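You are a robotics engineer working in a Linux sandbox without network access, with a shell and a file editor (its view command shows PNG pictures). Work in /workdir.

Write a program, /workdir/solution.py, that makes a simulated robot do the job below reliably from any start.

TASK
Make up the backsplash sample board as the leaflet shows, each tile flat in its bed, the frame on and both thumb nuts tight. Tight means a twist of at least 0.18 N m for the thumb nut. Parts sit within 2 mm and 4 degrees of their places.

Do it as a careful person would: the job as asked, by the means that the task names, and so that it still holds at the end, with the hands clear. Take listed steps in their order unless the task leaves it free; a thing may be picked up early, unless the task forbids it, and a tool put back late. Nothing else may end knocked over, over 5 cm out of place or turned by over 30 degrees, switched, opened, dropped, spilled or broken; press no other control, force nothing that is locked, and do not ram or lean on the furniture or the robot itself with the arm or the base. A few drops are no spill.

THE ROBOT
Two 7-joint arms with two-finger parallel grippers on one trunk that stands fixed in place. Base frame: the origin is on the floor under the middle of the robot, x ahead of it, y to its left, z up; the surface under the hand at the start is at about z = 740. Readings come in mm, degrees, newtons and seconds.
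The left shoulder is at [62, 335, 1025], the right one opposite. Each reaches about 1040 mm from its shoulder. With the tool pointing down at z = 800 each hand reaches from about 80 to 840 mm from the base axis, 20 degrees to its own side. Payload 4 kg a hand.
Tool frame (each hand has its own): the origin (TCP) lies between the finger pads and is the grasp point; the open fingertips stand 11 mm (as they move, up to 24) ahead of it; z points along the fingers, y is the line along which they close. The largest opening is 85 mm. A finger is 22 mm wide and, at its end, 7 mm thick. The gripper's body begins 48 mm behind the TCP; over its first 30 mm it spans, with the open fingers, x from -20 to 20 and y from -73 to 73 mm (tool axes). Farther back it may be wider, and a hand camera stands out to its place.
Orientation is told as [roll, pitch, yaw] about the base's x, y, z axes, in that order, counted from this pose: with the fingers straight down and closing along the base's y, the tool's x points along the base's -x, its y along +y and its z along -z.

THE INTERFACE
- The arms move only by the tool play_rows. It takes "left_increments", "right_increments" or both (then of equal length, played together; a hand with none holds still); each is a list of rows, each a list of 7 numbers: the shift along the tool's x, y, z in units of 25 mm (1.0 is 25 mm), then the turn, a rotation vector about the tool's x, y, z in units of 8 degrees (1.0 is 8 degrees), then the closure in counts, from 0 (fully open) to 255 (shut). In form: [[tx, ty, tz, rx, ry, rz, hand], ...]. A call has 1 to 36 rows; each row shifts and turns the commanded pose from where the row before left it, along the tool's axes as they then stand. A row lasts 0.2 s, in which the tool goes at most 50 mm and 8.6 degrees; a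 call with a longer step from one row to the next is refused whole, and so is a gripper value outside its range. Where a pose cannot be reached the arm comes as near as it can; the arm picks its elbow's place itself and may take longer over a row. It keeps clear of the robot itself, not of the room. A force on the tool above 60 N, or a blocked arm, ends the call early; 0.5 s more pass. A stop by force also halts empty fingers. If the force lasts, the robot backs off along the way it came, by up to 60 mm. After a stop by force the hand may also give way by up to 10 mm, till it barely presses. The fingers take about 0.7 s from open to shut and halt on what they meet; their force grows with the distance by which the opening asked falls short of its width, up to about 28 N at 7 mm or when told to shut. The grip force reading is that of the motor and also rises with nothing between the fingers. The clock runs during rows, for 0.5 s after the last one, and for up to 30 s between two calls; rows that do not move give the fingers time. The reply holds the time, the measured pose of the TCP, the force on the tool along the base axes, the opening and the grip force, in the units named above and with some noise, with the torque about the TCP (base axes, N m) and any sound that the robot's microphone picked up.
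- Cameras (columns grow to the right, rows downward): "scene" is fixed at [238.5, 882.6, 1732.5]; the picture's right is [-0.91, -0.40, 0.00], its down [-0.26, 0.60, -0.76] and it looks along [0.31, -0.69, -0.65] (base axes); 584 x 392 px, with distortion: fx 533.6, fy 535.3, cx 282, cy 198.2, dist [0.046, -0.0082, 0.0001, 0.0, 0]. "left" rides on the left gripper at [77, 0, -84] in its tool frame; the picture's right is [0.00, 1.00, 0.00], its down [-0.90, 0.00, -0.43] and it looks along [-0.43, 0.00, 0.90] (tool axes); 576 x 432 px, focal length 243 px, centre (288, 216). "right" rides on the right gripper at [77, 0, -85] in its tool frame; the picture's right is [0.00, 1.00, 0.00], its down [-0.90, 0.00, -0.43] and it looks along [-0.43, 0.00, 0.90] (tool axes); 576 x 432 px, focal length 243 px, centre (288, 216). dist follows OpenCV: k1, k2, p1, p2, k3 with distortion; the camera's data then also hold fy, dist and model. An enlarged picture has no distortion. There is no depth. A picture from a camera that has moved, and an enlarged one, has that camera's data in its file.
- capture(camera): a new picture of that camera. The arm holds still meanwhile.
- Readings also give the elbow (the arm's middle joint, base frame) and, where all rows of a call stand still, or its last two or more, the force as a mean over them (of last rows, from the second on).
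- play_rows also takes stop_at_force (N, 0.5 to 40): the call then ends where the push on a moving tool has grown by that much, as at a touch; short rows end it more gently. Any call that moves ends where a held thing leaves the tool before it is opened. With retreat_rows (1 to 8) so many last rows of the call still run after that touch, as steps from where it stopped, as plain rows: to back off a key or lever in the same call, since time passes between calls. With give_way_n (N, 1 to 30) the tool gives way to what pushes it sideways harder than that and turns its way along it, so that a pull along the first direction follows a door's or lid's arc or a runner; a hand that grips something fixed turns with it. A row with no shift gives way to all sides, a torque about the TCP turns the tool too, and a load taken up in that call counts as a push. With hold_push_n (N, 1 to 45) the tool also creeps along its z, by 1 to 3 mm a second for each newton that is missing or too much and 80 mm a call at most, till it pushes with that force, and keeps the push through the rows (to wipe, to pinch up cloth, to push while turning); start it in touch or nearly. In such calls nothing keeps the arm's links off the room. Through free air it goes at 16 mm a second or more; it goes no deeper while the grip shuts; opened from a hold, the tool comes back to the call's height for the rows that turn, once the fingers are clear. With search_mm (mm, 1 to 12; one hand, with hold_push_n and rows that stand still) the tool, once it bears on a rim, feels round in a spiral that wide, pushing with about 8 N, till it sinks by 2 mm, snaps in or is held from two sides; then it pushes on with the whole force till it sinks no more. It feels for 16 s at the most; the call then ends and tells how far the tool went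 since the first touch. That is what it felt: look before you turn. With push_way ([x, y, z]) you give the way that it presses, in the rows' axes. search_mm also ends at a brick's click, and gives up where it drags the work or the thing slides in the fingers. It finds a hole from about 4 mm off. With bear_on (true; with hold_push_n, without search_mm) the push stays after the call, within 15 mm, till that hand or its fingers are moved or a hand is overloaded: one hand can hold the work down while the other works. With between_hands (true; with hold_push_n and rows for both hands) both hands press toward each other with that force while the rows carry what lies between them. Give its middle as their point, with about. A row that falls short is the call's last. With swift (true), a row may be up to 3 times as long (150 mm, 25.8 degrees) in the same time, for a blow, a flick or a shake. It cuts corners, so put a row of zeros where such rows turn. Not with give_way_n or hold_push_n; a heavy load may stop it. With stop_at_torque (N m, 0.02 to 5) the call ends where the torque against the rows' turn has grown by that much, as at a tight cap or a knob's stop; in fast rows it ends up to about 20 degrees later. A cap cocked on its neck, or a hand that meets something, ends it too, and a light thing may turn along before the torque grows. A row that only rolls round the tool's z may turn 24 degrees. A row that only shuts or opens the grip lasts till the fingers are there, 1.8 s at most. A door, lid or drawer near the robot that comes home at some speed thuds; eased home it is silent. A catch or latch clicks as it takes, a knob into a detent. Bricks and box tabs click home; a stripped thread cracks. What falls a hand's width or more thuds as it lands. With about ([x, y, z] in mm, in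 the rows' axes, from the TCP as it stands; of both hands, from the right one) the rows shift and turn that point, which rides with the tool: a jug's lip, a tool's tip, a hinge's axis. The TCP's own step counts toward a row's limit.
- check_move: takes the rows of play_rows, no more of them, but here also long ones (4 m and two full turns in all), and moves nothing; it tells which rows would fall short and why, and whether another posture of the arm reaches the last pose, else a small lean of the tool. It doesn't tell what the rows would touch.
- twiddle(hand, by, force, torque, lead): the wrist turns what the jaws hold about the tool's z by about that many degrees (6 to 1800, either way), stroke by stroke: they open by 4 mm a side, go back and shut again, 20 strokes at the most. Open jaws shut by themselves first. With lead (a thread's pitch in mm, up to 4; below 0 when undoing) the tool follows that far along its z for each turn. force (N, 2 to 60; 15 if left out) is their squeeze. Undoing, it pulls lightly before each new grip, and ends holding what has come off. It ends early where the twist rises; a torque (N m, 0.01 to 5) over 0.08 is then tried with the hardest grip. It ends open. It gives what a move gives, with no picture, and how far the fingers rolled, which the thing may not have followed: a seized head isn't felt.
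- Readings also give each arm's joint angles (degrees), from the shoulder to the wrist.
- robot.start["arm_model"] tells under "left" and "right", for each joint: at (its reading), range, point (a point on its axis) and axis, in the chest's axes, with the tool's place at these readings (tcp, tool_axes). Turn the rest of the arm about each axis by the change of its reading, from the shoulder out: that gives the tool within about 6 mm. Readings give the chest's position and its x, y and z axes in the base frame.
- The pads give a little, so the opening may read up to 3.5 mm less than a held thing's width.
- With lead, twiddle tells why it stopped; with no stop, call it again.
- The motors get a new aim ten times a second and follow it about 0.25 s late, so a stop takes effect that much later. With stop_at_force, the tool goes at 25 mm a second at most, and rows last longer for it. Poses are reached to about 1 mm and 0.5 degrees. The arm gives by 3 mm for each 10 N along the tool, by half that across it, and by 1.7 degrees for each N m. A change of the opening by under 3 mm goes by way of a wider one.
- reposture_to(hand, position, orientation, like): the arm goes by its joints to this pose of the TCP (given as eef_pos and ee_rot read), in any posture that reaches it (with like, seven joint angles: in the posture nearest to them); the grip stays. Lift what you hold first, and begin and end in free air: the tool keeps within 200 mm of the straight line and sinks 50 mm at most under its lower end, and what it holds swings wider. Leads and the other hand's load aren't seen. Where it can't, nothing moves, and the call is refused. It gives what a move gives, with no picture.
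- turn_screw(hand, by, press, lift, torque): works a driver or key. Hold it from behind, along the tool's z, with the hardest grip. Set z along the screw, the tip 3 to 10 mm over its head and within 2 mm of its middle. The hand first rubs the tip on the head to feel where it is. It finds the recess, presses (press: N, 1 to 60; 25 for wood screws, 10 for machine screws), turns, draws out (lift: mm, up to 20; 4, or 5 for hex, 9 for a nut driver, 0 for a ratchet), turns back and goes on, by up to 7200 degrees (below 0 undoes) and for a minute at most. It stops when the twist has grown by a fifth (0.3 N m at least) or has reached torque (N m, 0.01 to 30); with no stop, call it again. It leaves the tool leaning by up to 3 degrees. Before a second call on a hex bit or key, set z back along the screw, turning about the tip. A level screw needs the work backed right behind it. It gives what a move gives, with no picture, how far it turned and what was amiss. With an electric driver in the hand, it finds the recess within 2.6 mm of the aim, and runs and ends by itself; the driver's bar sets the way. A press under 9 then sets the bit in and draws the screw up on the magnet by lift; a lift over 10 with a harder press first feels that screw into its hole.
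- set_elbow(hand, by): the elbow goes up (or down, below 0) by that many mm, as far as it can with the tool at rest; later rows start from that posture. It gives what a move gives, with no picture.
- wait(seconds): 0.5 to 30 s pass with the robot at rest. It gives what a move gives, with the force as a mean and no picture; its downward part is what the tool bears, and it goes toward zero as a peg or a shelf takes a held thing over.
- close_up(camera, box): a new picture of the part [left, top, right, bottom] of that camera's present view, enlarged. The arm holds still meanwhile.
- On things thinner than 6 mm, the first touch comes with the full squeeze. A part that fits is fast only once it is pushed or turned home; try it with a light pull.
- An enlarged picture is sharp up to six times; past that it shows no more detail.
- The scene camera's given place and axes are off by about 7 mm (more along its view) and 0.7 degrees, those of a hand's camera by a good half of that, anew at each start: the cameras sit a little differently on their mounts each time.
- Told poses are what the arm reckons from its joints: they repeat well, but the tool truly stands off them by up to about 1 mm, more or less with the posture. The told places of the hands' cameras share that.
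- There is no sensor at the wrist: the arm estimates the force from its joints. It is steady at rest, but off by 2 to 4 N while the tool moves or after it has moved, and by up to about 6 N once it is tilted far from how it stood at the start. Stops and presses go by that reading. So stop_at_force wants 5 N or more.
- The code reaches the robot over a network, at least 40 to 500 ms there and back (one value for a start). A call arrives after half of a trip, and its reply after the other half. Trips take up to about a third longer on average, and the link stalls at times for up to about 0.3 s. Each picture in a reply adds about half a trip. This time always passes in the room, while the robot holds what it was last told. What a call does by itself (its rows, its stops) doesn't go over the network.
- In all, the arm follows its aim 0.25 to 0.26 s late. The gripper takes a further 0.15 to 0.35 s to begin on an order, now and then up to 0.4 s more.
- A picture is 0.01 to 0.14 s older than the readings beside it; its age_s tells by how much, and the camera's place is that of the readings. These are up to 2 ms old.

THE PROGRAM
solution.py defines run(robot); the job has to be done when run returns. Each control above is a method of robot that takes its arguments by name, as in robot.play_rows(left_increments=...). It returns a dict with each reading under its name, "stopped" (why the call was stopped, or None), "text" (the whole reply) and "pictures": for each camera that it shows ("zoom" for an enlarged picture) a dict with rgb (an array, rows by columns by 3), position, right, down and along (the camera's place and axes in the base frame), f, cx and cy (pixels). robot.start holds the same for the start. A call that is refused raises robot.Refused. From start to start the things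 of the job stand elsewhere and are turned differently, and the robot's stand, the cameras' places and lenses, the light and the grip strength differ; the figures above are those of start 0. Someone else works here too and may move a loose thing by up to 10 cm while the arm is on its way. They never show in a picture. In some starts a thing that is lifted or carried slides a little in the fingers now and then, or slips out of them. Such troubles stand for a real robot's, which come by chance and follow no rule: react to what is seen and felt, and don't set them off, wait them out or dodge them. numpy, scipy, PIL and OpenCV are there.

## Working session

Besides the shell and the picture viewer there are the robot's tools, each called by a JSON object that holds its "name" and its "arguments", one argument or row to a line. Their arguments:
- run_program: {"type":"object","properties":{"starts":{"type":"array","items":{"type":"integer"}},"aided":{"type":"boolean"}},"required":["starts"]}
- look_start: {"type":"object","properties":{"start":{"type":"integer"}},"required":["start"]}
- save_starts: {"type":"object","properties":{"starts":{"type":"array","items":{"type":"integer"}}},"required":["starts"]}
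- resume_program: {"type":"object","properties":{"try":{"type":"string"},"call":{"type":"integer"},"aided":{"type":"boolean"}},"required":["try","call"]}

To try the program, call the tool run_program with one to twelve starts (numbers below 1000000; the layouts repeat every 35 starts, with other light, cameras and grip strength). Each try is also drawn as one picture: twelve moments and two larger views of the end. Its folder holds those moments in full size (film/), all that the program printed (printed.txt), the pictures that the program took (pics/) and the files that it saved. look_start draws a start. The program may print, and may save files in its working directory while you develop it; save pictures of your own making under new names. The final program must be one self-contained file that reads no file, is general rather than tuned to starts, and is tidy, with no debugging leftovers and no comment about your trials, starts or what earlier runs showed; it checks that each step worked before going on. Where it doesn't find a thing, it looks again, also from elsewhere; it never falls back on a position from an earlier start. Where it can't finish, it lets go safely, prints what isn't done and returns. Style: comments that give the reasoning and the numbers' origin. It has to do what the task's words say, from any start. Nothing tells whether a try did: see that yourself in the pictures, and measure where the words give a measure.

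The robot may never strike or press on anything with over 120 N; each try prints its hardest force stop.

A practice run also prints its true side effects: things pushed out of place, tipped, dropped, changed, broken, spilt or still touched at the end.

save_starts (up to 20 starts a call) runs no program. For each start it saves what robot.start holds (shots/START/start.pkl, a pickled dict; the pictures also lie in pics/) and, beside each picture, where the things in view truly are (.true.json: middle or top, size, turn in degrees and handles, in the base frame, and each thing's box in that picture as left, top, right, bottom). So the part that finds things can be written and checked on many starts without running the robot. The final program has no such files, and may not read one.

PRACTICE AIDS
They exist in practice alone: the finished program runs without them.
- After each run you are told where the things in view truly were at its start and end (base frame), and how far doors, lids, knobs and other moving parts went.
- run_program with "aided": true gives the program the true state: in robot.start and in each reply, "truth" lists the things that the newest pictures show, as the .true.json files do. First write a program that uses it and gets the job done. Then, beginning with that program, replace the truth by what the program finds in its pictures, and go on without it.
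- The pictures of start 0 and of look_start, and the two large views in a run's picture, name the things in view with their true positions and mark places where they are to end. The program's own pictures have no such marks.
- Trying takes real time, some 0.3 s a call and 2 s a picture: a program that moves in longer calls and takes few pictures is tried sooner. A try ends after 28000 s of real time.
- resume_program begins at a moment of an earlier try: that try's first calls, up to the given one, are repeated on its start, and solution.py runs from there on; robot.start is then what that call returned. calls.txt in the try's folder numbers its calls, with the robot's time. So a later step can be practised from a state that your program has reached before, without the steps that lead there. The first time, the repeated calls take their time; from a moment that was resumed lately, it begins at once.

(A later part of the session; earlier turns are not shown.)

{"name": "run_program", "arguments": {
  "starts": [141,144,147,150,153,156,159,162,165,168,171,174]
}}

```text
start 141: the program ran to its end; ended at 2044 s after 633 calls; force stops 0; side effects: none; picture: runs/029_start141/film.png
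truly, at the start (base frame, mm): sample board middle [665.0, -60.0, 762.0], turned -90.0 degrees; travertine tile middle [919.0, -335.0, 745.0], turned -98.0 degrees; travertine tile middle [633.0, -373.0, 745.0], turned 91.0 degrees; medium slate strip middle [803.0, -511.0, 745.0], turned 140.0 degrees; short glass strip middle [667.0, -280.0, 745.0], turned -138.0 degrees; long glass strip middle [625.0, -490.0, 745.0], turned 57.0 degrees; short marble strip middle [526.0, -511.0, 745.0], turned -119.0 degrees; long glass strip middle [544.0, -343.0, 745.0], turned -45.0 degrees; medium glass strip middle [523.0, -137.0, 745.0], turned 77.0 degrees; travertine tile middle [576.0, -244.0, 745.0], turned -1.0 degrees; travertine tile middle [763.0, -400.0, 745.0], turned -73.0 degrees; sample frame middle [654.0, 207.0, 744.0], turned -1.0 degrees; thumb nut middle [541.0, 382.0, 747.0], turned 164.0 degrees; thumb nut middle [727.0, 373.0, 747.0], turned -171.0 degrees; model end wall middle [610.0, -587.0, 780.0], turned 0.0 degrees; model partition middle [610.0, -629.0, 780.0], turned 0.0 degrees
truly, at the end (base frame, mm): sample board middle [634.0, -65.0, 762.0], turned -96.0 degrees; travertine tile middle [575.0, -111.0, 759.0], turned -96.0 degrees; travertine tile middle [683.0, -122.0, 759.0], turned 84.0 degrees; medium slate strip middle [655.0, 3.0, 759.0], turned 84.0 degrees; short glass strip middle [649.0, -52.0, 759.0], turned -96.0 degrees; long glass strip middle [642.0, -121.0, 759.0], turned 85.0 degrees; short marble strip middle [629.0, 18.0, 759.0], turned -95.0 degrees; long glass strip middle [622.0, -51.0, 759.0], turned -96.0 degrees; medium glass strip middle [614.0, -133.0, 759.0], turned 84.0 degrees; travertine tile middle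 [693.0, -19.0, 759.0], turned 85.0 degrees; travertine tile middle [586.0, -7.0, 759.0], turned -96.0 degrees; sample frame middle [634.0, -65.0, 769.0], turned -96.0 degrees; thumb nut middle [622.0, -186.0, 780.0], turned 160.0 degrees; thumb nut middle [646.0, 57.0, 780.0], turned 128.0 degrees; model end wall middle [610.0, -587.0, 780.0], turned 0.0 degrees; model partition middle [610.0, -629.0, 780.0], turned 0.0 degrees
Working on the travertine at (52, 54): the travertine is not where it was seen. Looking again.
Working on the travertine at (52, -54): the travertine is not where it was seen. Looking again.
The board is made up: ten tiles, the frame, both nuts tight.

start 144: the program ran to its end; ended at 1440 s after 651 calls; force stops 0; side effects: none; picture: runs/029_start144/film.png
truly, at the start (base frame, mm): sample board middle [642.0, 44.0, 762.0], turned -84.0 degrees; travertine tile middle [906.0, -239.0, 745.0], turned 68.0 degrees; travertine tile middle [658.0, -352.0, 745.0], turned -96.0 degrees; medium slate strip middle [593.0, -402.0, 745.0], turned -75.0 degrees; short glass strip middle [785.0, -118.0, 745.0], turned -83.0 degrees; long glass strip middle [546.0, -289.0, 745.0], turned -89.0 degrees; short marble strip middle [773.0, -211.0, 745.0], turned 10.0 degrees; long glass strip middle [552.0, -193.0, 745.0], turned 163.0 degrees; medium glass strip middle [804.0, -18.0, 745.0], turned 90.0 degrees; travertine tile middle [683.0, -190.0, 745.0], turned -85.0 degrees; travertine tile middle [757.0, -375.0, 745.0], turned 87.0 degrees; sample frame middle [676.0, 317.0, 744.0], turned 4.0 degrees; thumb nut middle [573.0, 454.0, 747.0], turned 153.0 degrees; thumb nut middle [656.0, 487.0, 747.0], turned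 -64.0 degrees; model end wall middle [610.0, -487.0, 780.0], turned 0.0 degrees; model partition middle [610.0, -529.0, 780.0], turned 0.0 degrees
truly, at the end (base frame, mm): sample board middle [600.0, 54.0, 762.0], turned -80.0 degrees; travertine tile middle [555.0, -6.0, 759.0], turned 100.0 degrees; travertine tile middle [662.0, 12.0, 759.0], turned -81.0 degrees; medium slate strip middle [601.0, 126.0, 759.0], turned -80.0 degrees; short glass strip middle [611.0, 70.0, 759.0], turned -80.0 degrees; long glass strip middle [622.0, 2.0, 759.0], turned -80.0 degrees; short marble strip middle [573.0, 133.0, 759.0], turned 100.0 degrees; long glass strip middle [585.0, 64.0, 759.0], turned 99.0 degrees; medium glass strip middle [599.0, -17.0, 759.0], turned 99.0 degrees; travertine tile middle [644.0, 115.0, 759.0], turned -80.0 degrees; travertine tile middle [538.0, 96.0, 759.0], turned 100.0 degrees; sample frame middle [601.0, 54.0, 769.0], turned -80.0 degrees; thumb nut middle [620.0, -66.0, 780.0], turned -114.0 degrees; model partition middle [610.0, -529.0, 780.0], turned 0.0 degrees; model end wall middle [610.0, -487.0, 780.0], turned 0.0 degrees; model window wall middle [685.0, -571.0, 780.0], turned 0.0 degrees
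The board is made up: ten tiles, the frame, both nuts tight.

start 147: the program ran to its end; ended at 1456 s after 640 calls; force stops 0; side effects: none; picture: runs/029_start147/film.png
truly, at the start (base frame, mm): sample board middle [654.0, 48.0, 762.0], turned -91.0 degrees; travertine tile middle [676.0, -171.0, 745.0], turned -87.0 degrees; travertine tile middle [659.0, -362.0, 745.0], turned -83.0 degrees; medium slate strip middle [556.0, -417.0, 745.0], turned 167.0 degrees; short glass strip middle [595.0, -271.0, 745.0], turned 103.0 degrees; long glass strip middle [526.0, -327.0, 745.0], turned -117.0 degrees; short marble strip middle [757.0, -199.0, 745.0], turned -69.0 degrees; long glass strip middle [595.0, -168.0, 745.0], turned 119.0 degrees; medium glass strip middle [530.0, -163.0, 745.0], turned 89.0 degrees; travertine tile middle [816.0, -87.0, 745.0], turned -70.0 degrees; travertine tile middle [760.0, -361.0, 745.0], turned 80.0 degrees; sample frame middle [715.0, 323.0, 744.0], turned -3.0 degrees; thumb nut middle [533.0, 323.0, 747.0], turned 133.0 degrees; thumb nut middle [819.0, 466.0, 747.0], turned -25.0 degrees; model end wall middle [610.0, -487.0, 780.0], turned 0.0 degrees; model partition middle [610.0, -529.0, 780.0], turned 0.0 degrees
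truly, at the end (base frame, mm): sample board middle [629.0, 32.0, 762.0], turned -93.0 degrees; travertine tile middle [686.0, 82.0, 759.0], turned -93.0 degrees; travertine tile middle [681.0, -22.0, 759.0], turned -93.0 degrees; medium slate strip middle [647.0, 102.0, 759.0], turned 87.0 degrees; short glass strip middle [644.0, 46.0, 759.0], turned 87.0 degrees; long glass strip middle [640.0, -24.0, 759.0], turned -93.0 degrees; short marble strip middle [620.0, 114.0, 759.0], turned -93.0 degrees; long glass strip middle [617.0, 45.0, 759.0], turned 88.0 degrees; medium glass strip middle [613.0, -36.0, 759.0], turned 87.0 degrees; travertine tile middle [573.0, -17.0, 759.0], turned -93.0 degrees; travertine tile middle [578.0, 87.0, 759.0], turned 87.0 degrees; sample frame middle [630.0, 32.0, 769.0], turned -93.0 degrees; thumb nut middle [635.0, 154.0, 780.0], turned 129.0 degrees; thumb nut middle [624.0, -90.0, 780.0], turned -71.0 degrees; model partition middle [610.0, -529.0, 780.0], turned 0.0 degrees; model end wall middle [610.0, -487.0, 780.0], turned 0.0 degrees
The board is made up: ten tiles, the frame, both nuts tight.

start 150: the program ran to its end; ended at 2717 s after 1236 calls; force stops 0; side effects: none; picture: runs/029_start150/film.png
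truly, at the start (base frame, mm): sample board middle [691.0, 41.0, 762.0], turned -90.0 degrees; travertine tile middle [673.0, -197.0, 745.0], turned -89.0 degrees; travertine tile middle [653.0, -317.0, 745.0], turned -96.0 degrees; medium slate strip middle [654.0, -424.0, 745.0], turned -9.0 degrees; short glass strip middle [596.0, -152.0, 745.0], turned 91.0 degrees; long glass strip middle [513.0, -322.0, 745.0], turned -79.0 degrees; short marble strip middle [572.0, -388.0, 745.0], turned 124.0 degrees; long glass strip middle [586.0, -266.0, 745.0], turned -95.0 degrees; medium glass strip middle [531.0, -89.0, 745.0], turned -86.0 degrees; travertine tile middle [753.0, -212.0, 745.0], turned -102.0 degrees; travertine tile middle [757.0, -379.0, 745.0], turned -45.0 degrees; sample frame middle [672.0, 322.0, 744.0], turned 7.0 degrees; thumb nut middle [631.0, 470.0, 747.0], turned -158.0 degrees; thumb nut middle [526.0, 478.0, 747.0], turned 71.0 degrees; model end wall middle [610.0, -487.0, 780.0], turned 0.0 degrees; model partition middle [610.0, -529.0, 780.0], turned 0.0 degrees
truly, at the end (base frame, mm): sample board middle [632.0, 24.0, 762.0], turned -96.0 degrees; travertine tile middle [692.0, 69.0, 759.0], turned -96.0 degrees; travertine tile middle [680.0, -34.0, 759.0], turned -96.0 degrees; medium slate strip middle [653.0, 92.0, 759.0], turned -96.0 degrees; short glass strip middle [647.0, 36.0, 759.0], turned 83.0 degrees; long glass strip middle [640.0, -33.0, 759.0], turned -96.0 degrees; short marble strip middle [628.0, 107.0, 759.0], turned 84.0 degrees; long glass strip middle [620.0, 38.0, 759.0], turned -96.0 degrees; medium glass strip middle [611.0, -44.0, 759.0], turned -97.0 degrees; travertine tile middle [573.0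, -22.0, 759.0], turned -97.0 degrees; travertine tile middle [584.0, 82.0, 759.0], turned -96.0 degrees; sample frame middle [632.0, 24.0, 769.0], turned 84.0 degrees; thumb nut middle [646.0, 145.0, 780.0], turned 161.0 degrees; thumb nut middle [567.0, 32.0, 773.0], turned 160.0 degrees; model partition middle [610.0, -529.0, 780.0], turned 0.0 degrees; model end wall middle [610.0, -487.0, 780.0], turned 0.0 degrees
Working on the nut at (122, 0): the right arm stopped in row 13 (right hand): the held thing left the tool; the commanded pose is now the measured one. Looking again.
Working on the nut at (122, 0): the nut stood on its rim. Looking again.
Working on the nut at (122, 0): the nut is not where it was seen. Looking again.
Working on the nut at (122, 0): the nut is not where it was seen. Looking again.
Working on the nut at (122, 0): no nut is in sight. Looking again.
Working on the nut at (122, 0): no nut is in sight. Looking again.
Working on the nut at (122, 0): no nut is in sight. Looking again.
Working on the nut at (122, 0): no nut is in sight. Looking again.
Working on the nut at (122, 0): no nut is in sight. Looking again.
Working on the nut at (122, 0): no nut is in sight. Looking again.
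Working on the nut at (122, 0): no nut is in sight. Looking again.
Working on the nut at (122, 0): no nut is in sight. Looking again.
Working on the nut at (122, 0): no nut is in sight. Looking again.
Working on the nut at (122, 0): no nut is in sight. Looking again.
Working on the nut at (122, 0): no nut is in sight. Looking again.
Working on the nut at (122, 0): no nut is in sight. Looking again.
Working on the nut at (122, 0): no nut is in sight. Looking again.
Working on the nut at (122, 0): no nut is in sight. Looking again.
Working on the nut at (122, 0): no nut is in sight. Looking again.
Working on the nut at (122, 0): no nut is in sight. Looking again.
Working on the nut at (122, 0): no nut is in sight. Looking again.
Working on the nut at (122, 0): no nut is in sight. Looking again.
Working on the nut at (122, 0): no nut is in sight. Looking again.
Working on the nut at (122, 0): no nut is in sight. Looking again.
Not done: nut at (122, 0)

start 153: the program ran to its end; ended at 1525 s after 642 calls; force stops 0; side effects: none; picture: runs/029_start153/film.png
truly, at the start (base frame, mm): sample board middle [692.0, -16.0, 762.0], turned -86.0 degrees; travertine tile middle [671.0, -233.0, 745.0], turned -84.0 degrees; travertine tile middle [829.0, -411.0, 745.0], turned 98.0 degrees; medium slate strip middle [585.0, -399.0, 745.0], turned -98.0 degrees; short glass strip middle [532.0, -167.0, 745.0], turned 136.0 degrees; long glass strip middle [526.0, -367.0, 745.0], turned -89.0 degrees; short marble strip middle [699.0, -335.0, 745.0], turned -171.0 degrees; long glass strip middle [593.0, -297.0, 745.0], turned -75.0 degrees; medium glass strip middle [536.0, -249.0, 745.0], turned -83.0 degrees; travertine tile middle [790.0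, -240.0, 745.0], turned 101.0 degrees; travertine tile middle [706.0, -422.0, 745.0], turned 38.0 degrees; sample frame middle [672.0, 258.0, 744.0], turned 3.0 degrees; thumb nut middle [622.0, 432.0, 747.0], turned 112.0 degrees; thumb nut middle [507.0, 393.0, 747.0], turned 70.0 degrees
truly, at the end (base frame, mm): sample board middle [624.0, -39.0, 762.0], turned -88.0 degrees; travertine tile middle [676.0, 15.0, 759.0], turned -88.0 degrees; travertine tile middle [571.0, -93.0, 759.0], turned 92.0 degrees; medium slate strip middle [635.0, 32.0, 759.0], turned -88.0 degrees; short glass strip middle [636.0, -25.0, 759.0], turned -88.0 degrees; long glass strip middle [639.0, -95.0, 759.0], turned -88.0 degrees; short marble strip middle [608.0, 43.0, 759.0], turned -88.0 degrees; long glass strip middle [609.0, -27.0, 759.0], turned -88.0 degrees; medium glass strip middle [612.0, -109.0, 759.0], turned -88.0 degrees; travertine tile middle [568.0, 12.0, 759.0], turned 91.0 degrees; travertine tile middle [679.0, -89.0, 759.0], turned 92.0 degrees; sample frame middle [623.0, -39.0, 769.0], turned 92.0 degrees; thumb nut middle [627.0, -161.0, 780.0], turned 57.0 degrees; thumb nut middle [620.0, 83.0, 780.0], turned 66.0 degrees; model end wall middle [610.0, -537.0, 780.0], turned 0.0 degrees; model partition middle [610.0, -579.0, 780.0], turned 0.0 degrees
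Working on the short black at (-14, 13.5): the short black is not where it was seen. Looking again.
The board is made up: ten tiles, the frame, both nuts tight.

start 156: the program ran to its end; ended at 1300 s after 593 calls; force stops 0; side effects: none; picture: runs/029_start156/film.png
truly, at the start (base frame, mm): sample board middle [665.0, -108.0, 762.0], turned -98.0 degrees; travertine tile middle [672.0, -369.0, 745.0], turned -79.0 degrees; travertine tile middle [679.0, -484.0, 745.0], turned 179.0 degrees; medium slate strip middle [617.0, -566.0, 745.0], turned -156.0 degrees; short glass strip middle [511.0, -247.0, 745.0], turned -50.0 degrees; long glass strip middle [522.0, -435.0, 745.0], turned -60.0 degrees; short marble strip middle [526.0, -559.0, 745.0], turned -81.0 degrees; long glass strip middle [591.0, -450.0, 745.0], turned -96.0 degrees; medium glass strip middle [562.0, -325.0, 745.0], turned 146.0 degrees; travertine tile middle [760.0, -343.0, 745.0], turned -97.0 degrees; travertine tile middle [887.0, -396.0, 745.0], turned 131.0 degrees; sample frame middle [653.0, 178.0, 744.0], turned 6.0 degrees; thumb nut middle [627.0, 333.0, 747.0], turned -159.0 degrees; thumb nut middle [778.0, 366.0, 747.0], turned -124.0 degrees; model end wall middle [610.0, -637.0, 780.0], turned 0.0 degrees; model partition middle [610.0, -679.0, 780.0], turned 0.0 degrees
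truly, at the end (base frame, mm): sample board middle [638.0, -92.0, 762.0], turned -97.0 degrees; travertine tile middle [699.0, -47.0, 759.0], turned -97.0 degrees; travertine tile middle [592.0, -34.0, 759.0], turned -97.0 degrees; medium slate strip middle [661.0, -25.0, 759.0], turned -97.0 degrees; short glass strip middle [653.0, -80.0, 759.0], turned -97.0 degrees; long glass strip middle [645.0, -150.0, 759.0], turned -97.0 degrees; short marble strip middle [636.0, -9.0, 759.0], turned -97.0 degrees; long glass strip middle [627.0, -78.0, 759.0], turned -97.0 degrees; medium glass strip middle [616.0, -160.0, 759.0], turned 83.0 degrees; travertine tile middle [686.0, -150.0, 759.0], turned -97.0 degrees; travertine tile middle [579.0, -137.0, 759.0], turned 83.0 degrees; sample frame middle [639.0, -92.0, 769.0], turned 83.0 degrees; thumb nut middle [654.0, 29.0, 780.0], turned 157.0 degrees; thumb nut middle [623.0, -213.0, 780.0], turned -169.0 degrees; model end wall middle [610.0, -637.0, 780.0], turned 0.0 degrees; model partition middle [610.0, -679.0, 780.0], turned 0.0 degrees
Working on the travertine at (-52, -54): the right arm stopped in row 6 (right hand): the held thing left the tool; the commanded pose is now the measured one. Looking again.
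The board is made up: ten tiles, the frame, both nuts tight.

start 159: the program ran to its end; ended at 1578 s after 673 calls; force stops 0; side effects: none; picture: runs/029_start159/film.png
truly, at the start (base frame, mm): sample board middle [659.0, 99.0, 762.0], turned -1.0 degrees; travertine tile middle [643.0, -158.0, 745.0], turned -96.0 degrees; travertine tile middle [654.0, -286.0, 745.0], turned -91.0 degrees; medium slate strip middle [554.0, -411.0, 745.0], turned 161.0 degrees; short glass strip middle [847.0, -380.0, 745.0], turned 162.0 degrees; long glass strip middle [530.0, -253.0, 745.0], turned -86.0 degrees; short marble strip middle [806.0, -237.0, 745.0], turned 75.0 degrees; long glass strip middle [587.0, -323.0, 745.0], turned 81.0 degrees; medium glass strip middle [530.0, -137.0, 745.0], turned 49.0 degrees; travertine tile middle [741.0, -229.0, 745.0], turned 84.0 degrees; travertine tile middle [765.0, -108.0, 745.0], turned -39.0 degrees; sample frame middle [650.0, 322.0, 744.0], turned 1.0 degrees; thumb nut middle [548.0, 469.0, 747.0], turned -9.0 degrees; thumb nut middle [675.0, 488.0, 747.0], turned -106.0 degrees; model end wall middle [610.0, -487.0, 780.0], turned 0.0 degrees; model partition middle [610.0, -529.0, 780.0], turned 0.0 degrees
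truly, at the end (base frame, mm): sample board middle [613.0, 168.0, 762.0], turned -2.0 degrees; travertine tile middle [563.0, 223.0, 759.0], turned 178.0 degrees; travertine tile middle [560.0, 115.0, 759.0], turned 178.0 degrees; medium slate strip middle [544.0, 183.0, 759.0], turned 178.0 degrees; short glass strip middle [600.0, 181.0, 759.0], turned 178.0 degrees; long glass strip middle [669.0, 179.0, 759.0], turned 178.0 degrees; short marble strip middle [531.0, 157.0, 759.0], turned -2.0 degrees; long glass strip middle [601.0, 154.0, 759.0], turned -2.0 degrees; medium glass strip middle [682.0, 152.0, 759.0], turned -2.0 degrees; travertine tile middle [667.0, 220.0, 759.0], turned -2.0 degrees; travertine tile middle [663.0, 112.0, 759.0], turned -2.0 degrees; sample frame middle [614.0, 168.0, 769.0], turned -1.0 degrees; thumb nut middle [491.0, 172.0, 780.0], turned -11.0 degrees; thumb nut middle [735.0, 164.0, 780.0], turned -112.0 degrees; model partition middle [610.0, -529.0, 780.0], turned 0.0 degrees; model end wall middle [610.0, -487.0, 780.0], turned 0.0 degrees
Working on the short black at (-14, 13.5): the short black is not where it was seen. Looking again.
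The board is made up: ten tiles, the frame, both nuts tight.

start 162: the program ran to its end; ended at 1521 s after 704 calls; force stops 0; side effects: none; picture: runs/029_start162/film.png
truly, at the start (base frame, mm): sample board middle [677.0, 24.0, 762.0], turned 6.0 degrees; travertine tile middle [764.0, -251.0, 745.0], turned -87.0 degrees; travertine tile middle [618.0, -347.0, 745.0], turned -100.0 degrees; medium slate strip middle [534.0, -210.0, 745.0], turned 151.0 degrees; short glass strip middle [840.0, -135.0, 745.0], turned 83.0 degrees; long glass strip middle [522.0, -398.0, 745.0], turned 58.0 degrees; short marble strip middle [508.0, -476.0, 745.0], turned -5.0 degrees; long glass strip middle [802.0, -472.0, 745.0], turned -19.0 degrees; medium glass strip middle [719.0, -417.0, 745.0], turned -82.0 degrees; travertine tile middle [649.0, -168.0, 745.0], turned -173.0 degrees; travertine tile middle [949.0, -344.0, 745.0], turned 96.0 degrees; sample frame middle [717.0, 261.0, 744.0], turned -6.0 degrees; thumb nut middle [702.0, 425.0, 747.0], turned -119.0 degrees; thumb nut middle [532.0, 183.0, 747.0], turned -12.0 degrees; model end wall middle [610.0, -537.0, 780.0], turned 0.0 degrees; model partition middle [610.0, -579.0, 780.0], turned 0.0 degrees
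truly, at the end (base frame, mm): sample board middle [627.0, -231.0, 762.0], turned 12.0 degrees; travertine tile middle [587.0, -294.0, 759.0], turned 12.0 degrees; travertine tile middle [666.0, -167.0, 759.0], turned -168.0 degrees; medium slate strip middle [556.0, -232.0, 759.0], turned -168.0 degrees; short glass strip middle [611.0, -220.0, 759.0], turned 12.0 degrees; long glass strip middle [679.0, -206.0, 759.0], turned 12.0 degrees; short marble strip middle [550.0, -261.0, 759.0], turned 12.0 degrees; long glass strip middle [618.0, -246.0, 759.0], turned 12.0 degrees; medium glass strip middle [698.0, -230.0, 759.0], turned 12.0 degrees; travertine tile middle [565.0, -188.0, 759.0], turned -168.0 degrees; travertine tile middle [689.0, -273.0, 759.0], turned -168.0 degrees; sample frame middle [626.0, -231.0, 769.0], turned 11.0 degrees; thumb nut middle [746.0, -206.0, 780.0], turned -161.0 degrees; thumb nut middle [507.0, -256.0, 780.0], turned -14.0 degrees; model end wall middle [610.0, -537.0, 780.0], turned 0.0 degrees; model partition middle [610.0, -579.0, 780.0], turned 0.0 degrees
The board is made up: ten tiles, the frame, both nuts tight.

start 165: the program ran to its end; ended at 2510 s after 1058 calls; force stops 0; side effects: none; picture: runs/029_start165/film.png
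truly, at the start (base frame, mm): sample board middle [698.0, -17.0, 762.0], turned -79.0 degrees; travertine tile middle [658.0, -242.0, 745.0], turned -96.0 degrees; travertine tile middle [717.0, -410.0, 745.0], turned -114.0 degrees; medium slate strip middle [592.0, -447.0, 745.0], turned -179.0 degrees; short glass strip middle [539.0, -253.0, 745.0], turned -85.0 degrees; long glass strip middle [526.0, -86.0, 745.0], turned 80.0 degrees; short marble strip middle [537.0, -332.0, 745.0], turned 43.0 degrees; long glass strip middle [592.0, -317.0, 745.0], turned -93.0 degrees; medium glass strip middle [537.0, 38.0, 745.0], turned -65.0 degrees; travertine tile middle [783.0, -227.0, 745.0], turned -16.0 degrees; travertine tile middle [880.0, -440.0, 745.0], turned -68.0 degrees; sample frame middle [717.0, 261.0, 744.0], turned 0.0 degrees; thumb nut middle [517.0, 132.0, 747.0], turned -10.0 degrees; thumb nut middle [528.0, 417.0, 747.0], turned 159.0 degrees; model end wall middle [610.0, -537.0, 780.0], turned 0.0 degrees; model partition middle [610.0, -579.0, 780.0], turned 0.0 degrees
truly, at the end (base frame, mm): sample board middle [648.0, -33.0, 762.0], turned -76.0 degrees; travertine tile middle [689.0, 30.0, 759.0], turned -77.0 degrees; travertine tile middle [712.0, -71.0, 759.0], turned -76.0 degrees; medium slate strip middle [645.0, 38.0, 759.0], turned 103.0 degrees; short glass strip middle [658.0, -16.0, 759.0], turned -77.0 degrees; long glass strip middle [674.0, -84.0, 759.0], turned 104.0 degrees; short marble strip middle [615.0, 44.0, 759.0], turned 103.0 degrees; long glass strip middle [632.0, -24.0, 759.0], turned -77.0 degrees; medium glass strip middle [651.0, -104.0, 759.0], turned -76.0 degrees; travertine tile middle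 [583.0, 5.0, 759.0], turned -77.0 degrees; travertine tile middle [607.0, -96.0, 759.0], turned -77.0 degrees; sample frame middle [648.0, -34.0, 769.0], turned 103.0 degrees; thumb nut middle [619.0, 85.0, 780.0], turned -12.0 degrees; thumb nut middle [676.0, -152.0, 780.0], turned 138.0 degrees; model end wall middle [610.0, -537.0, 780.0], turned 0.0 degrees; model partition middle [610.0, -579.0, 780.0], turned 0.0 degrees
Working on the slate at (-70, 13.5): the slate is not where it was seen. Looking again.
Working on the slate at (-70, 13.5): the fingers did not come down beside the slate. Looking again.
Working on the slate at (-70, 13.5): the slate is not where it was seen. Looking again.
Working on the slate at (-70, 13.5): the slate is not where it was seen. Looking again.
Working on the slate at (-70, 13.5): the fingers did not come down beside the slate. Looking again.
Working on the slate at (-70, 13.5): the slate is not where it was seen. Looking again.
Working on the slate at (-70, 13.5): the fingers did not come down beside the slate. Looking again.
Working on the slate at (-70, 13.5): the fingers did not come down beside the slate. Looking again.
Working on the slate at (-70, 13.5): the slate is not where it was seen. Looking again.
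Working on the slate at (-70, 13.5): the fingers did not come down beside the slate. Looking again.
Working on the travertine at (-52, -54): the right arm stopped in row 15 (right hand): the held thing left the tool; the commanded pose is now the measured one. Looking again.
Working on the nut at (122, 0): the right arm stopped in row 8 (right hand): the held thing left the tool; the commanded pose is now the measured one. Looking again.
The board is made up: ten tiles, the frame, both nuts tight.

start 168: the program ran to its end; ended at 1503 s after 626 calls; force stops 0; side effects: none; picture: runs/029_start168/film.png
truly, at the start (base frame, mm): sample board middle [642.0, -63.0, 762.0], turned -93.0 degrees; travertine tile middle [663.0, -278.0, 745.0], turned -96.0 degrees; travertine tile middle [747.0, -344.0, 745.0], turned -97.0 degrees; medium slate strip middle [611.0, -439.0, 745.0], turned 53.0 degrees; short glass strip middle [584.0, -264.0, 745.0], turned -117.0 degrees; long glass strip middle [507.0, -179.0, 745.0], turned 88.0 degrees; short marble strip middle [533.0, -439.0, 745.0], turned -100.0 degrees; long glass strip middle [545.0, -532.0, 745.0], turned 171.0 degrees; medium glass strip middle [550.0, -354.0, 745.0], turned -58.0 degrees; travertine tile middle [812.0, -200.0, 745.0], turned 92.0 degrees; travertine tile middle [847.0, -481.0, 745.0], turned 94.0 degrees; sample frame middle [721.0, 228.0, 744.0], turned -6.0 degrees; thumb nut middle [671.0, 394.0, 747.0], turned 170.0 degrees; thumb nut middle [796.0, 26.0, 747.0], turned -20.0 degrees; model end wall middle [610.0, -587.0, 780.0], turned 0.0 degrees; model partition middle [610.0, -629.0, 780.0], turned 0.0 degrees
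truly, at the end (base frame, mm): sample board middle [626.0, -66.0, 762.0], turned -95.0 degrees; travertine tile middle [684.0, -20.0, 759.0], turned -95.0 degrees; travertine tile middle [675.0, -123.0, 759.0], turned -95.0 degrees; medium slate strip middle [645.0, 2.0, 759.0], turned 84.0 degrees; short glass strip middle [641.0, -53.0, 759.0], turned -95.0 degrees; long glass strip middle [634.0, -123.0, 759.0], turned -95.0 degrees; short marble strip middle [620.0, 17.0, 759.0], turned -95.0 degrees; long glass strip middle [614.0, -53.0, 759.0], turned 85.0 degrees; medium glass strip middle [606.0, -134.0, 759.0], turned -95.0 degrees; travertine tile middle [577.0, -10.0, 759.0], turned 85.0 degrees; travertine tile middle [567.0, -113.0, 759.0], turned 85.0 degrees; sample frame middle [626.0, -67.0, 769.0], turned -95.0 degrees; thumb nut middle [637.0, 55.0, 780.0], turned 165.0 degrees; thumb nut middle [615.0, -188.0, 780.0], turned -22.0 degrees; model end wall middle [610.0, -587.0, 780.0], turned 0.0 degrees; model partition middle [610.0, -629.0, 780.0], turned 0.0 degrees
Working on the travertine at (-52, 54): the right arm stopped in row 7 (right hand): the held thing left the tool; the commanded pose is now the measured one. Looking again.
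Working on the travertine at (52, 54): the travertine is not where it was seen. Looking again.
The board is made up: ten tiles, the frame, both nuts tight.

start 171: the program ran to its end; ended at 1605 s after 732 calls; force stops 0; side effects: none; picture: runs/029_start171/film.png
truly, at the start (base frame, mm): sample board middle [722.0, 126.0, 762.0], turned -87.0 degrees; travertine tile middle [676.0, -93.0, 745.0], turned -85.0 degrees; travertine tile middle [645.0, -272.0, 745.0], turned -82.0 degrees; medium slate strip middle [588.0, -56.0, 745.0], turned -11.0 degrees; short glass strip middle [571.0, 192.0, 745.0], turned 37.0 degrees; long glass strip middle [532.0, -172.0, 745.0], turned -80.0 degrees; short marble strip middle [574.0, -304.0, 745.0], turned 173.0 degrees; long glass strip middle [613.0, -186.0, 745.0], turned -2.0 degrees; medium glass strip middle [527.0, 59.0, 745.0], turned 147.0 degrees; travertine tile middle [776.0, -110.0, 745.0], turned -145.0 degrees; travertine tile middle [862.0, -253.0, 745.0], turned -22.0 degrees; sample frame middle [776.0, 426.0, 744.0], turned 3.0 degrees; thumb nut middle [528.0, 246.0, 747.0], turned -176.0 degrees; thumb nut middle [803.0, 578.0, 747.0], turned 160.0 degrees; model end wall middle [610.0, -387.0, 780.0], turned 0.0 degrees; model partition middle [610.0, -429.0, 780.0], turned 0.0 degrees
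truly, at the end (base frame, mm): sample board middle [660.0, 166.0, 762.0], turned -85.0 degrees; travertine tile middle [710.0, 222.0, 759.0], turned -85.0 degrees; travertine tile middle [718.0, 118.0, 759.0], turned -85.0 degrees; medium slate strip middle [668.0, 237.0, 759.0], turned -85.0 degrees; short glass strip middle [673.0, 181.0, 759.0], turned 95.0 degrees; long glass strip middle [679.0, 111.0, 759.0], turned -85.0 degrees; short marble strip middle [640.0, 246.0, 759.0], turned 95.0 degrees; long glass strip middle [646.0, 177.0, 759.0], turned -85.0 degrees; medium glass strip middle [653.0, 95.0, 759.0], turned 95.0 degrees; travertine tile middle [602.0, 213.0, 759.0], turned -85.0 degrees; travertine tile middle [611.0, 109.0, 759.0], turned -85.0 degrees; sample frame middle [660.0, 165.0, 769.0], turned 95.0 degrees; thumb nut middle [650.0, 287.0, 780.0], turned 134.0 degrees; thumb nut middle [671.0, 44.0, 780.0], turned 100.0 degrees; model partition middle [610.0, -429.0, 780.0], turned 0.0 degrees; model end wall middle [610.0, -387.0, 780.0], turned 0.0 degrees
Working on the travertine at (-52, -54): the left arm stopped in row 14 (left hand): the held thing left the tool; the commanded pose is now the measured one. Looking again.
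The board is made up: ten tiles, the frame, both nuts tight.

start 174: the program ran to its end; ended at 2140 s after 1097 calls; force stops 0; side effects: none; picture: runs/029_start174/film.png
truly, at the start (base frame, mm): sample board middle [740.0, -160.0, 762.0], turned -84.0 degrees; travertine tile middle [837.0, -606.0, 745.0], turned 179.0 degrees; travertine tile middle [709.0, -515.0, 745.0], turned -101.0 degrees; medium slate strip middle [599.0, -541.0, 745.0], turned 17.0 degrees; short glass strip middle [591.0, -257.0, 745.0], turned 7.0 degrees; long glass strip middle [587.0, -453.0, 745.0], turned -85.0 degrees; short marble strip middle [607.0, -606.0, 745.0], turned 53.0 degrees; long glass strip middle [700.0, -393.0, 745.0], turned -57.0 degrees; medium glass strip middle [581.0, -137.0, 745.0], turned 0.0 degrees; travertine tile middle [879.0, -410.0, 745.0], turned 10.0 degrees; travertine tile middle [867.0, -517.0, 745.0], turned 11.0 degrees; sample frame middle [721.0, 124.0, 744.0], turned 7.0 degrees; thumb nut middle [766.0, 275.0, 747.0], turned 162.0 degrees; thumb nut middle [605.0, 277.0, 747.0], turned 164.0 degrees
truly, at the end (base frame, mm): sample board middle [651.0, -134.0, 762.0], turned -79.0 degrees; travertine tile middle [724.0, -604.0, 745.0], turned -180.0 degrees; travertine tile middle [694.0, -73.0, 759.0], turned -79.0 degrees; medium slate strip middle [651.0, -63.0, 759.0], turned 101.0 degrees; short glass strip middle [662.0, -118.0, 759.0], turned -78.0 degrees; long glass strip middle [676.0, -187.0, 759.0], turned -79.0 degrees; short marble strip middle [621.0, -57.0, 759.0], turned 102.0 degrees; long glass strip middle [635.0, -125.0, 759.0], turned -79.0 degrees; medium glass strip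 middle [652.0, -206.0, 759.0], turned -79.0 degrees; travertine tile middle [714.0, -174.0, 759.0], turned -78.0 degrees; travertine tile middle [587.0, -94.0, 759.0], turned -78.0 degrees; sample frame middle [721.0, 124.0, 744.0], turned 7.0 degrees; model end wall middle [660.0, -687.0, 780.0], turned 0.0 degrees; model partition middle [660.0, -729.0, 780.0], turned 0.0 degrees; model window wall middle [735.0, -771.0, 780.0], turned 0.0 degrees; wall holder middle [735.0, -750.0, 748.0], turned -90.0 degrees
Working on the travertine at (52, -54): the travertine is not where it was seen. Looking again.
Working on the travertine at (52, -54): the travertine is not where it was seen. Looking again.
Working on the travertine at (52, -54): the travertine is not where it was seen. Looking again.
Working on the travertine at (52, -54): the travertine is not where it was seen. Looking again.
Working on the travertine at (52, -54): the travertine is not where it was seen. Looking again.
Working on the travertine at (52, -54): the travertine is not where it was seen. Looking again.
Working on the travertine at (52, -54): the travertine is not where it was seen. Looking again.
Working on the travertine at (52, -54): the travertine is not where it was seen. Looking again.
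Working on the travertine at (52, -54): the travertine is not where it was seen. Looking again.
Working on the travertine at (52, -54): the travertine is not where it was seen. Looking again.
Working on the travertine at (52, -54): the travertine is not where it was seen. Looking again.
Working on the travertine at (52, -54): the travertine is not where it was seen. Looking again.
Working on the travertine at (52, -54): the travertine is not where it was seen. Looking again.
Working on the travertine at (52, -54): the travertine is not where it was seen. Looking again.
Working on the travertine at (52, -54): the travertine is not where it was seen. Looking again.
Working on the travertine at (52, -54): the travertine is not where it was seen. Looking again.
Working on the travertine at (52, -54): the travertine is not where it was seen. Looking again.
Working on the travertine at (52, -54): the travertine is not where it was seen. Looking again.
Working on the travertine at (52, -54): the travertine is not where it was seen. Looking again.
Working on the travertine at (52, -54): the travertine is not where it was seen. Looking again.
Working on the travertine at (52, -54): the travertine is not where it was seen. Looking again.
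Working on the travertine at (52, -54): the travertine is not where it was seen. Looking again.
Working on the travertine at (52, -54): the travertine is not where it was seen. Looking again.
Working on the travertine at (52, -54): the travertine is not where it was seen. Looking again.
Not done: travertine at (52, -54); frame; nut at (-122, 0); nut at (122, 0)
```

```bash
cd /workdir; cat m2.py; ls runs/029_start174/pics | wc -l; ls runs/029_start174/pics | tail -30 | tr '\n' ' '; tail -32 runs/029_start174/calls.txt | cut -c1-160; grep -nE "capture|close_up" runs/029_start150/calls.txt | awk -F: '$1>540 && $1<830' | cut -c1-90 | tr '\n' ';' | cut -c1-6000
```

```text
import sys,cv2,glob,numpy as np
run=sys.argv[1]; ims=[]
for n in sys.argv[2:]:
    f=glob.glob(f'runs/{run}/pics/{int(n):03d}_*.png')[0]; im=cv2.resize(cv2.imread(f),(576,432)); cv2.putText(im,f.split('/')[-1],(4,16),0,.5,(0,255,255)); ims.append(im)
c=3 if len(ims)>4 else 2
while len(ims)%c: ims.append(ims[0]*0)
cv2.imwrite('pics/s.png',np.vstack([np.hstack(ims[i:i+c]) for i in range(0,len(ims),c)]))
498
938_zoom.json 938_zoom.png 945_zoom.json 945_zoom.png 949_zoom.json 949_zoom.png 951_zoom.json 951_zoom.png 956_zoom.json 956_zoom.png 958_zoom.json 958_zoom.png 961_zoom.json 961_zoom.png 966_zoom.json 966_zoom.png 973_zoom.json 973_zoom.png 978_zoom.json 978_zoom.png 980_zoom.json 980_zoom.png 984_zoom.json 984_zoom.png 986_zoom.json 986_zoom.png 988_zoom.json 988_zoom.png 993_zoom.json 993_zoom.png 1066 2076.5 s play_rows
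1067 2076.7 s close_up
1068 2078.1 s play_rows
1069 2080.0 s play_rows
1070 2083.3 s play_rows
1071 2083.4 s close_up
1072 2086.4 s play_rows
1073 2086.6 s close_up
1074 2089.2 s play_rows
1075 2092.8 s reposture_to
1076 2097.0 s play_rows
1077 2097.2 s close_up
1078 2099.9 s play_rows
1079 2100.2 s close_up
1080 2102.9 s play_rows
1081 2103.2 s close_up
1082 2111.2 s play_rows
1083 2114.7 s reposture_to
1084 2117.4 s play_rows
1085 2118.7 s play_rows
1086 2118.9 s close_up
1087 2121.6 s play_rows
1088 2123.7 s play_rows
1089 2126.3 s play_rows
1090 2128.8 s play_rows
1091 2130.5 s play_rows
1092 2132.6 s play_rows
1093 2132.8 s close_up
1094 2134.1 s play_rows
1095 2136.0 s play_rows
1096 2138.5 s play_rows
1097 2140.4 s reposture_to
543:543 1015.2 s capture;545:545 1018.1 s capture;555:555 1040.4 s capture;558:558 1048.6 s close_up;567:567 1065.5 s close_up;569:569 1067.1 s capture;585:585 1272.7 s capture;586:586 1273.2 s close_up;590:590 1280.8 s close_up;610:610 1320.5 s close_up;624:624 1345.6 s close_up;626:626 1349.3 s close_up;627:627 1349.8 s capture;629:629 1356.4 s close_up;632:632 1360.7 s close_up;636:636 1371.8 s close_up;638:638 1375.1 s close_up;640:640 1378.4 s close_up;645:645 1394.2 s close_up;656:656 1423.4 s close_up;658:658 1427.1 s close_up;659:659 1427.6 s capture;661:661 1434.0 s close_up;664:664 1438.3 s close_up;667:667 1442.7 s close_up;671:671 1453.4 s close_up;673:673 1456.7 s close_up;677:677 1467.3 s close_up;688:688 1488.6 s close_up;690:690 1492.3 s close_up;691:691 1492.7 s capture;693:693 1499.4 s close_up;695:695 1502.8 s close_up;698:698 1507.2 s close_up;702:702 1518.3 s close_up;704:704 1521.6 s close_up;707:707 1530.6 s close_up;711:711 1539.6 s close_up;714:714 1544.0 s close_up;718:718 1555.0 s close_up;720:720 1558.3 s close_up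;722:722 1561.8 s close_up;724:724 1569.3 s close_up;727:727 1573.6 s close_up;729:729 1576.8 s close_up;733:733 1588.1 s close_up;735:735 1591.4 s close_up;737:737 1597.3 s close_up;739:739 1600.6 s close_up;744:744 1612.9 s close_up;746:746 1616.2 s close_up;748:748 1619.5 s close_up;750:750 1625.9 s close_up;752:752 1629.2 s close_up;754:754 1632.6 s close_up;759:759 1644.6 s close_up;761:761 1647.9 s close_up;763:763 1653.5 s close_up;765:765 1656.8 s close_up;769:769 1668.1 s close_up;771:771 1671.4 s close_up;773:773 1674.9 s close_up;775:775 1683.1 s close_up;777:777 1687.2 s close_up;780:780 1691.5 s close_up;784:784 1702.7 s close_up;786:786 1706.1 s close_up;789:789 1713.9 s close_up;792:792 1718.2 s close_up;797:797 1730.4 s close_up;799:799 1733.8 s close_up;801:801 1737.3 s close_up;803:803 1744.8 s close_up;805:805 1748.2 s close_up;807:807 1751.7 s close_up;811:811 1762.6 s close_up;813:813 1765.9 s close_up;815:815 1771.8 s close_up;817:817 1775.1 s close_up;822:822 1787.4 s close_up;824:824 1790.7 s close_up;827:827 1795.0 s close_up;
```

View /workdir/runs/029_start174/film.png

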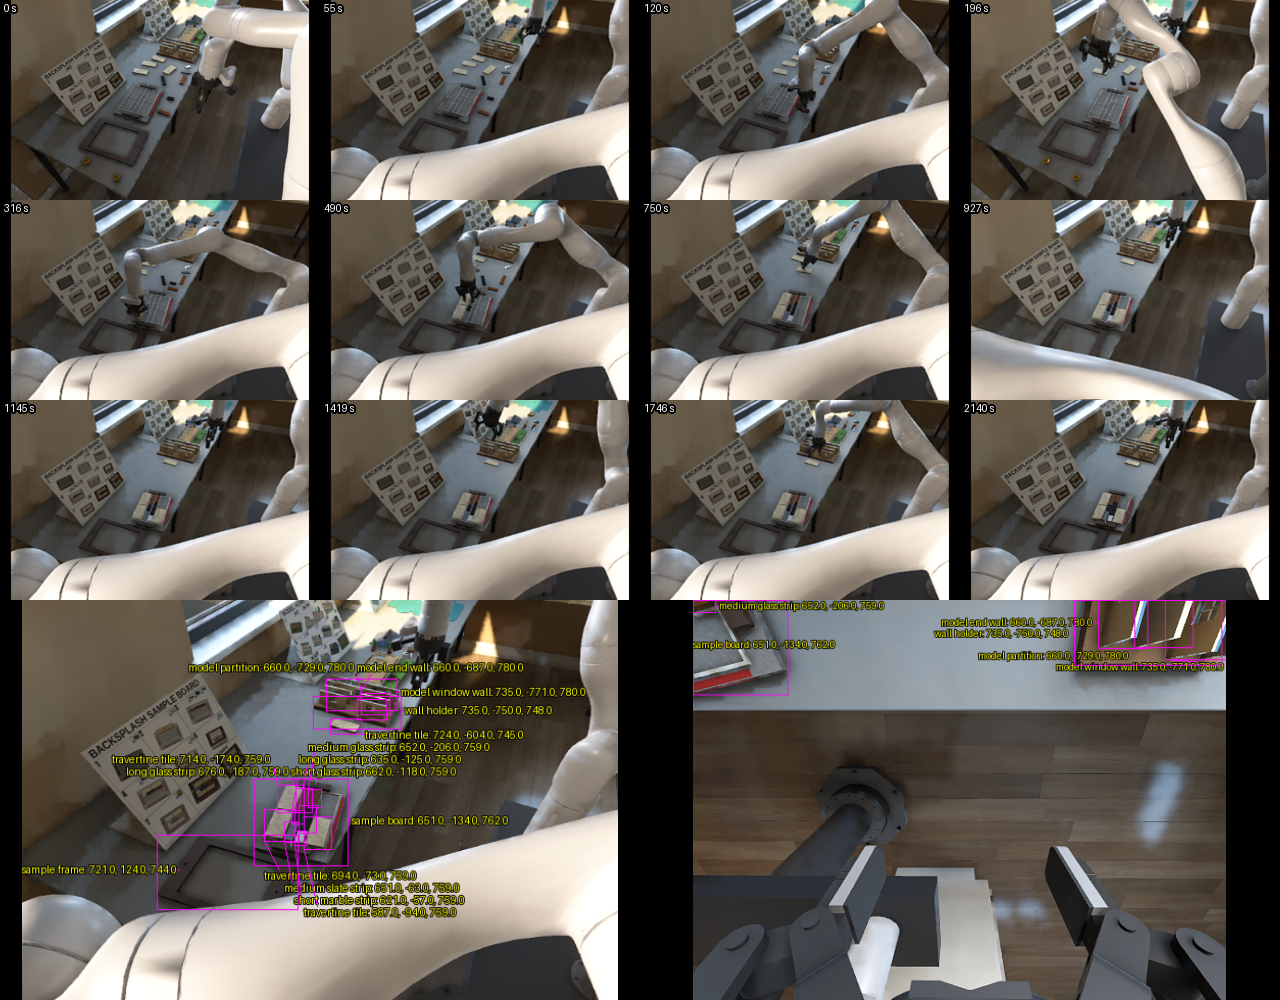

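```bash
cd /workdir && sed -n 385,470p runs/029_start174/calls.txt | awk '{printf "%s %s %s; ",$1,$2,$4}'; python3 m2.py 029_start174 1093 1086 1081 1079 1077 1073
```

```text
385 689.1 play_rows; 386 690.0 play_rows; 387 691.5 play_rows; 388 693.5 play_rows; 389 696.5 play_rows; 390 696.8 close_up; 391 698.8 play_rows; 392 699.0 capture; 393 699.4 close_up; 394 701.7 play_rows; 395 702.6 play_rows; 396 703.5 play_rows; 397 704.3 play_rows; 398 705.2 play_rows; 399 706.1 play_rows; 400 707.0 play_rows; 401 707.9 play_rows; 402 708.8 play_rows; 403 709.7 play_rows; 404 710.6 play_rows; 405 711.9 play_rows; 406 713.8 play_rows; 407 714.6 play_rows; 408 716.0 play_rows; 409 716.2 capture; 410 716.5 close_up; 411 719.9 play_rows; 412 722.6 play_rows; 413 723.6 play_rows; 414 725.7 play_rows; 415 728.3 play_rows; 416 729.2 play_rows; 417 730.9 play_rows; 418 731.9 play_rows; 419 735.4 play_rows; 420 736.8 play_rows; 421 737.0 close_up; 422 739.3 play_rows; 423 741.4 play_rows; 424 744.0 play_rows; 425 750.1 play_rows; 426 751.8 play_rows; 427 753.9 play_rows; 428 754.8 play_rows; 429 755.0 close_up; 430 756.0 play_rows; 431 758.5 play_rows; 432 761.0 play_rows; 433 761.2 close_up; 434 763.1 play_rows; 435 764.0 play_rows; 436 767.4 play_rows; 437 768.3 play_rows; 438 769.2 play_rows; 439 771.0 play_rows; 440 773.0 play_rows; 441 778.9 play_rows; 442 779.1 close_up; 443 781.2 play_rows; 444 782.2 play_rows; 445 782.4 capture; 446 782.7 close_up; 447 785.0 play_rows; 448 785.9 play_rows; 449 786.8 play_rows; 450 787.7 play_rows; 451 788.5 play_rows; 452 789.5 play_rows; 453 790.4 play_rows; 454 791.3 play_rows; 455 792.1 play_rows; 456 793.0 play_rows; 457 793.9 play_rows; 458 795.2 play_rows; 459 797.3 play_rows; 460 798.1 play_rows; 461 799.0 play_rows; 462 799.2 capture; 463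 799.5 close_up; 464 803.1 play_rows; 465 805.8 play_rows; 466 806.7 play_rows; 467 809.2 play_rows; 468 811.7 play_rows; 469 812.6 play_rows; 470 814.3 play_rows; Traceback (most recent call last):
  File "/workdir/m2.py", line 4, in <module>
    f=glob.glob(f'runs/{run}/pics/{int(n):03d}_*.png')[0]; im=cv2.resize(cv2.imread(f),(576,432)); cv2.putText(im,f.split('/')[-1],(4,16),0,.5,(0,255,255)); ims.append(im)
      ~~~~~~~~~~~~~~~~~~~~~~~~~~~~~~~~~~~~~~~~~~~~~~~~^^^
IndexError: list index out of range
```

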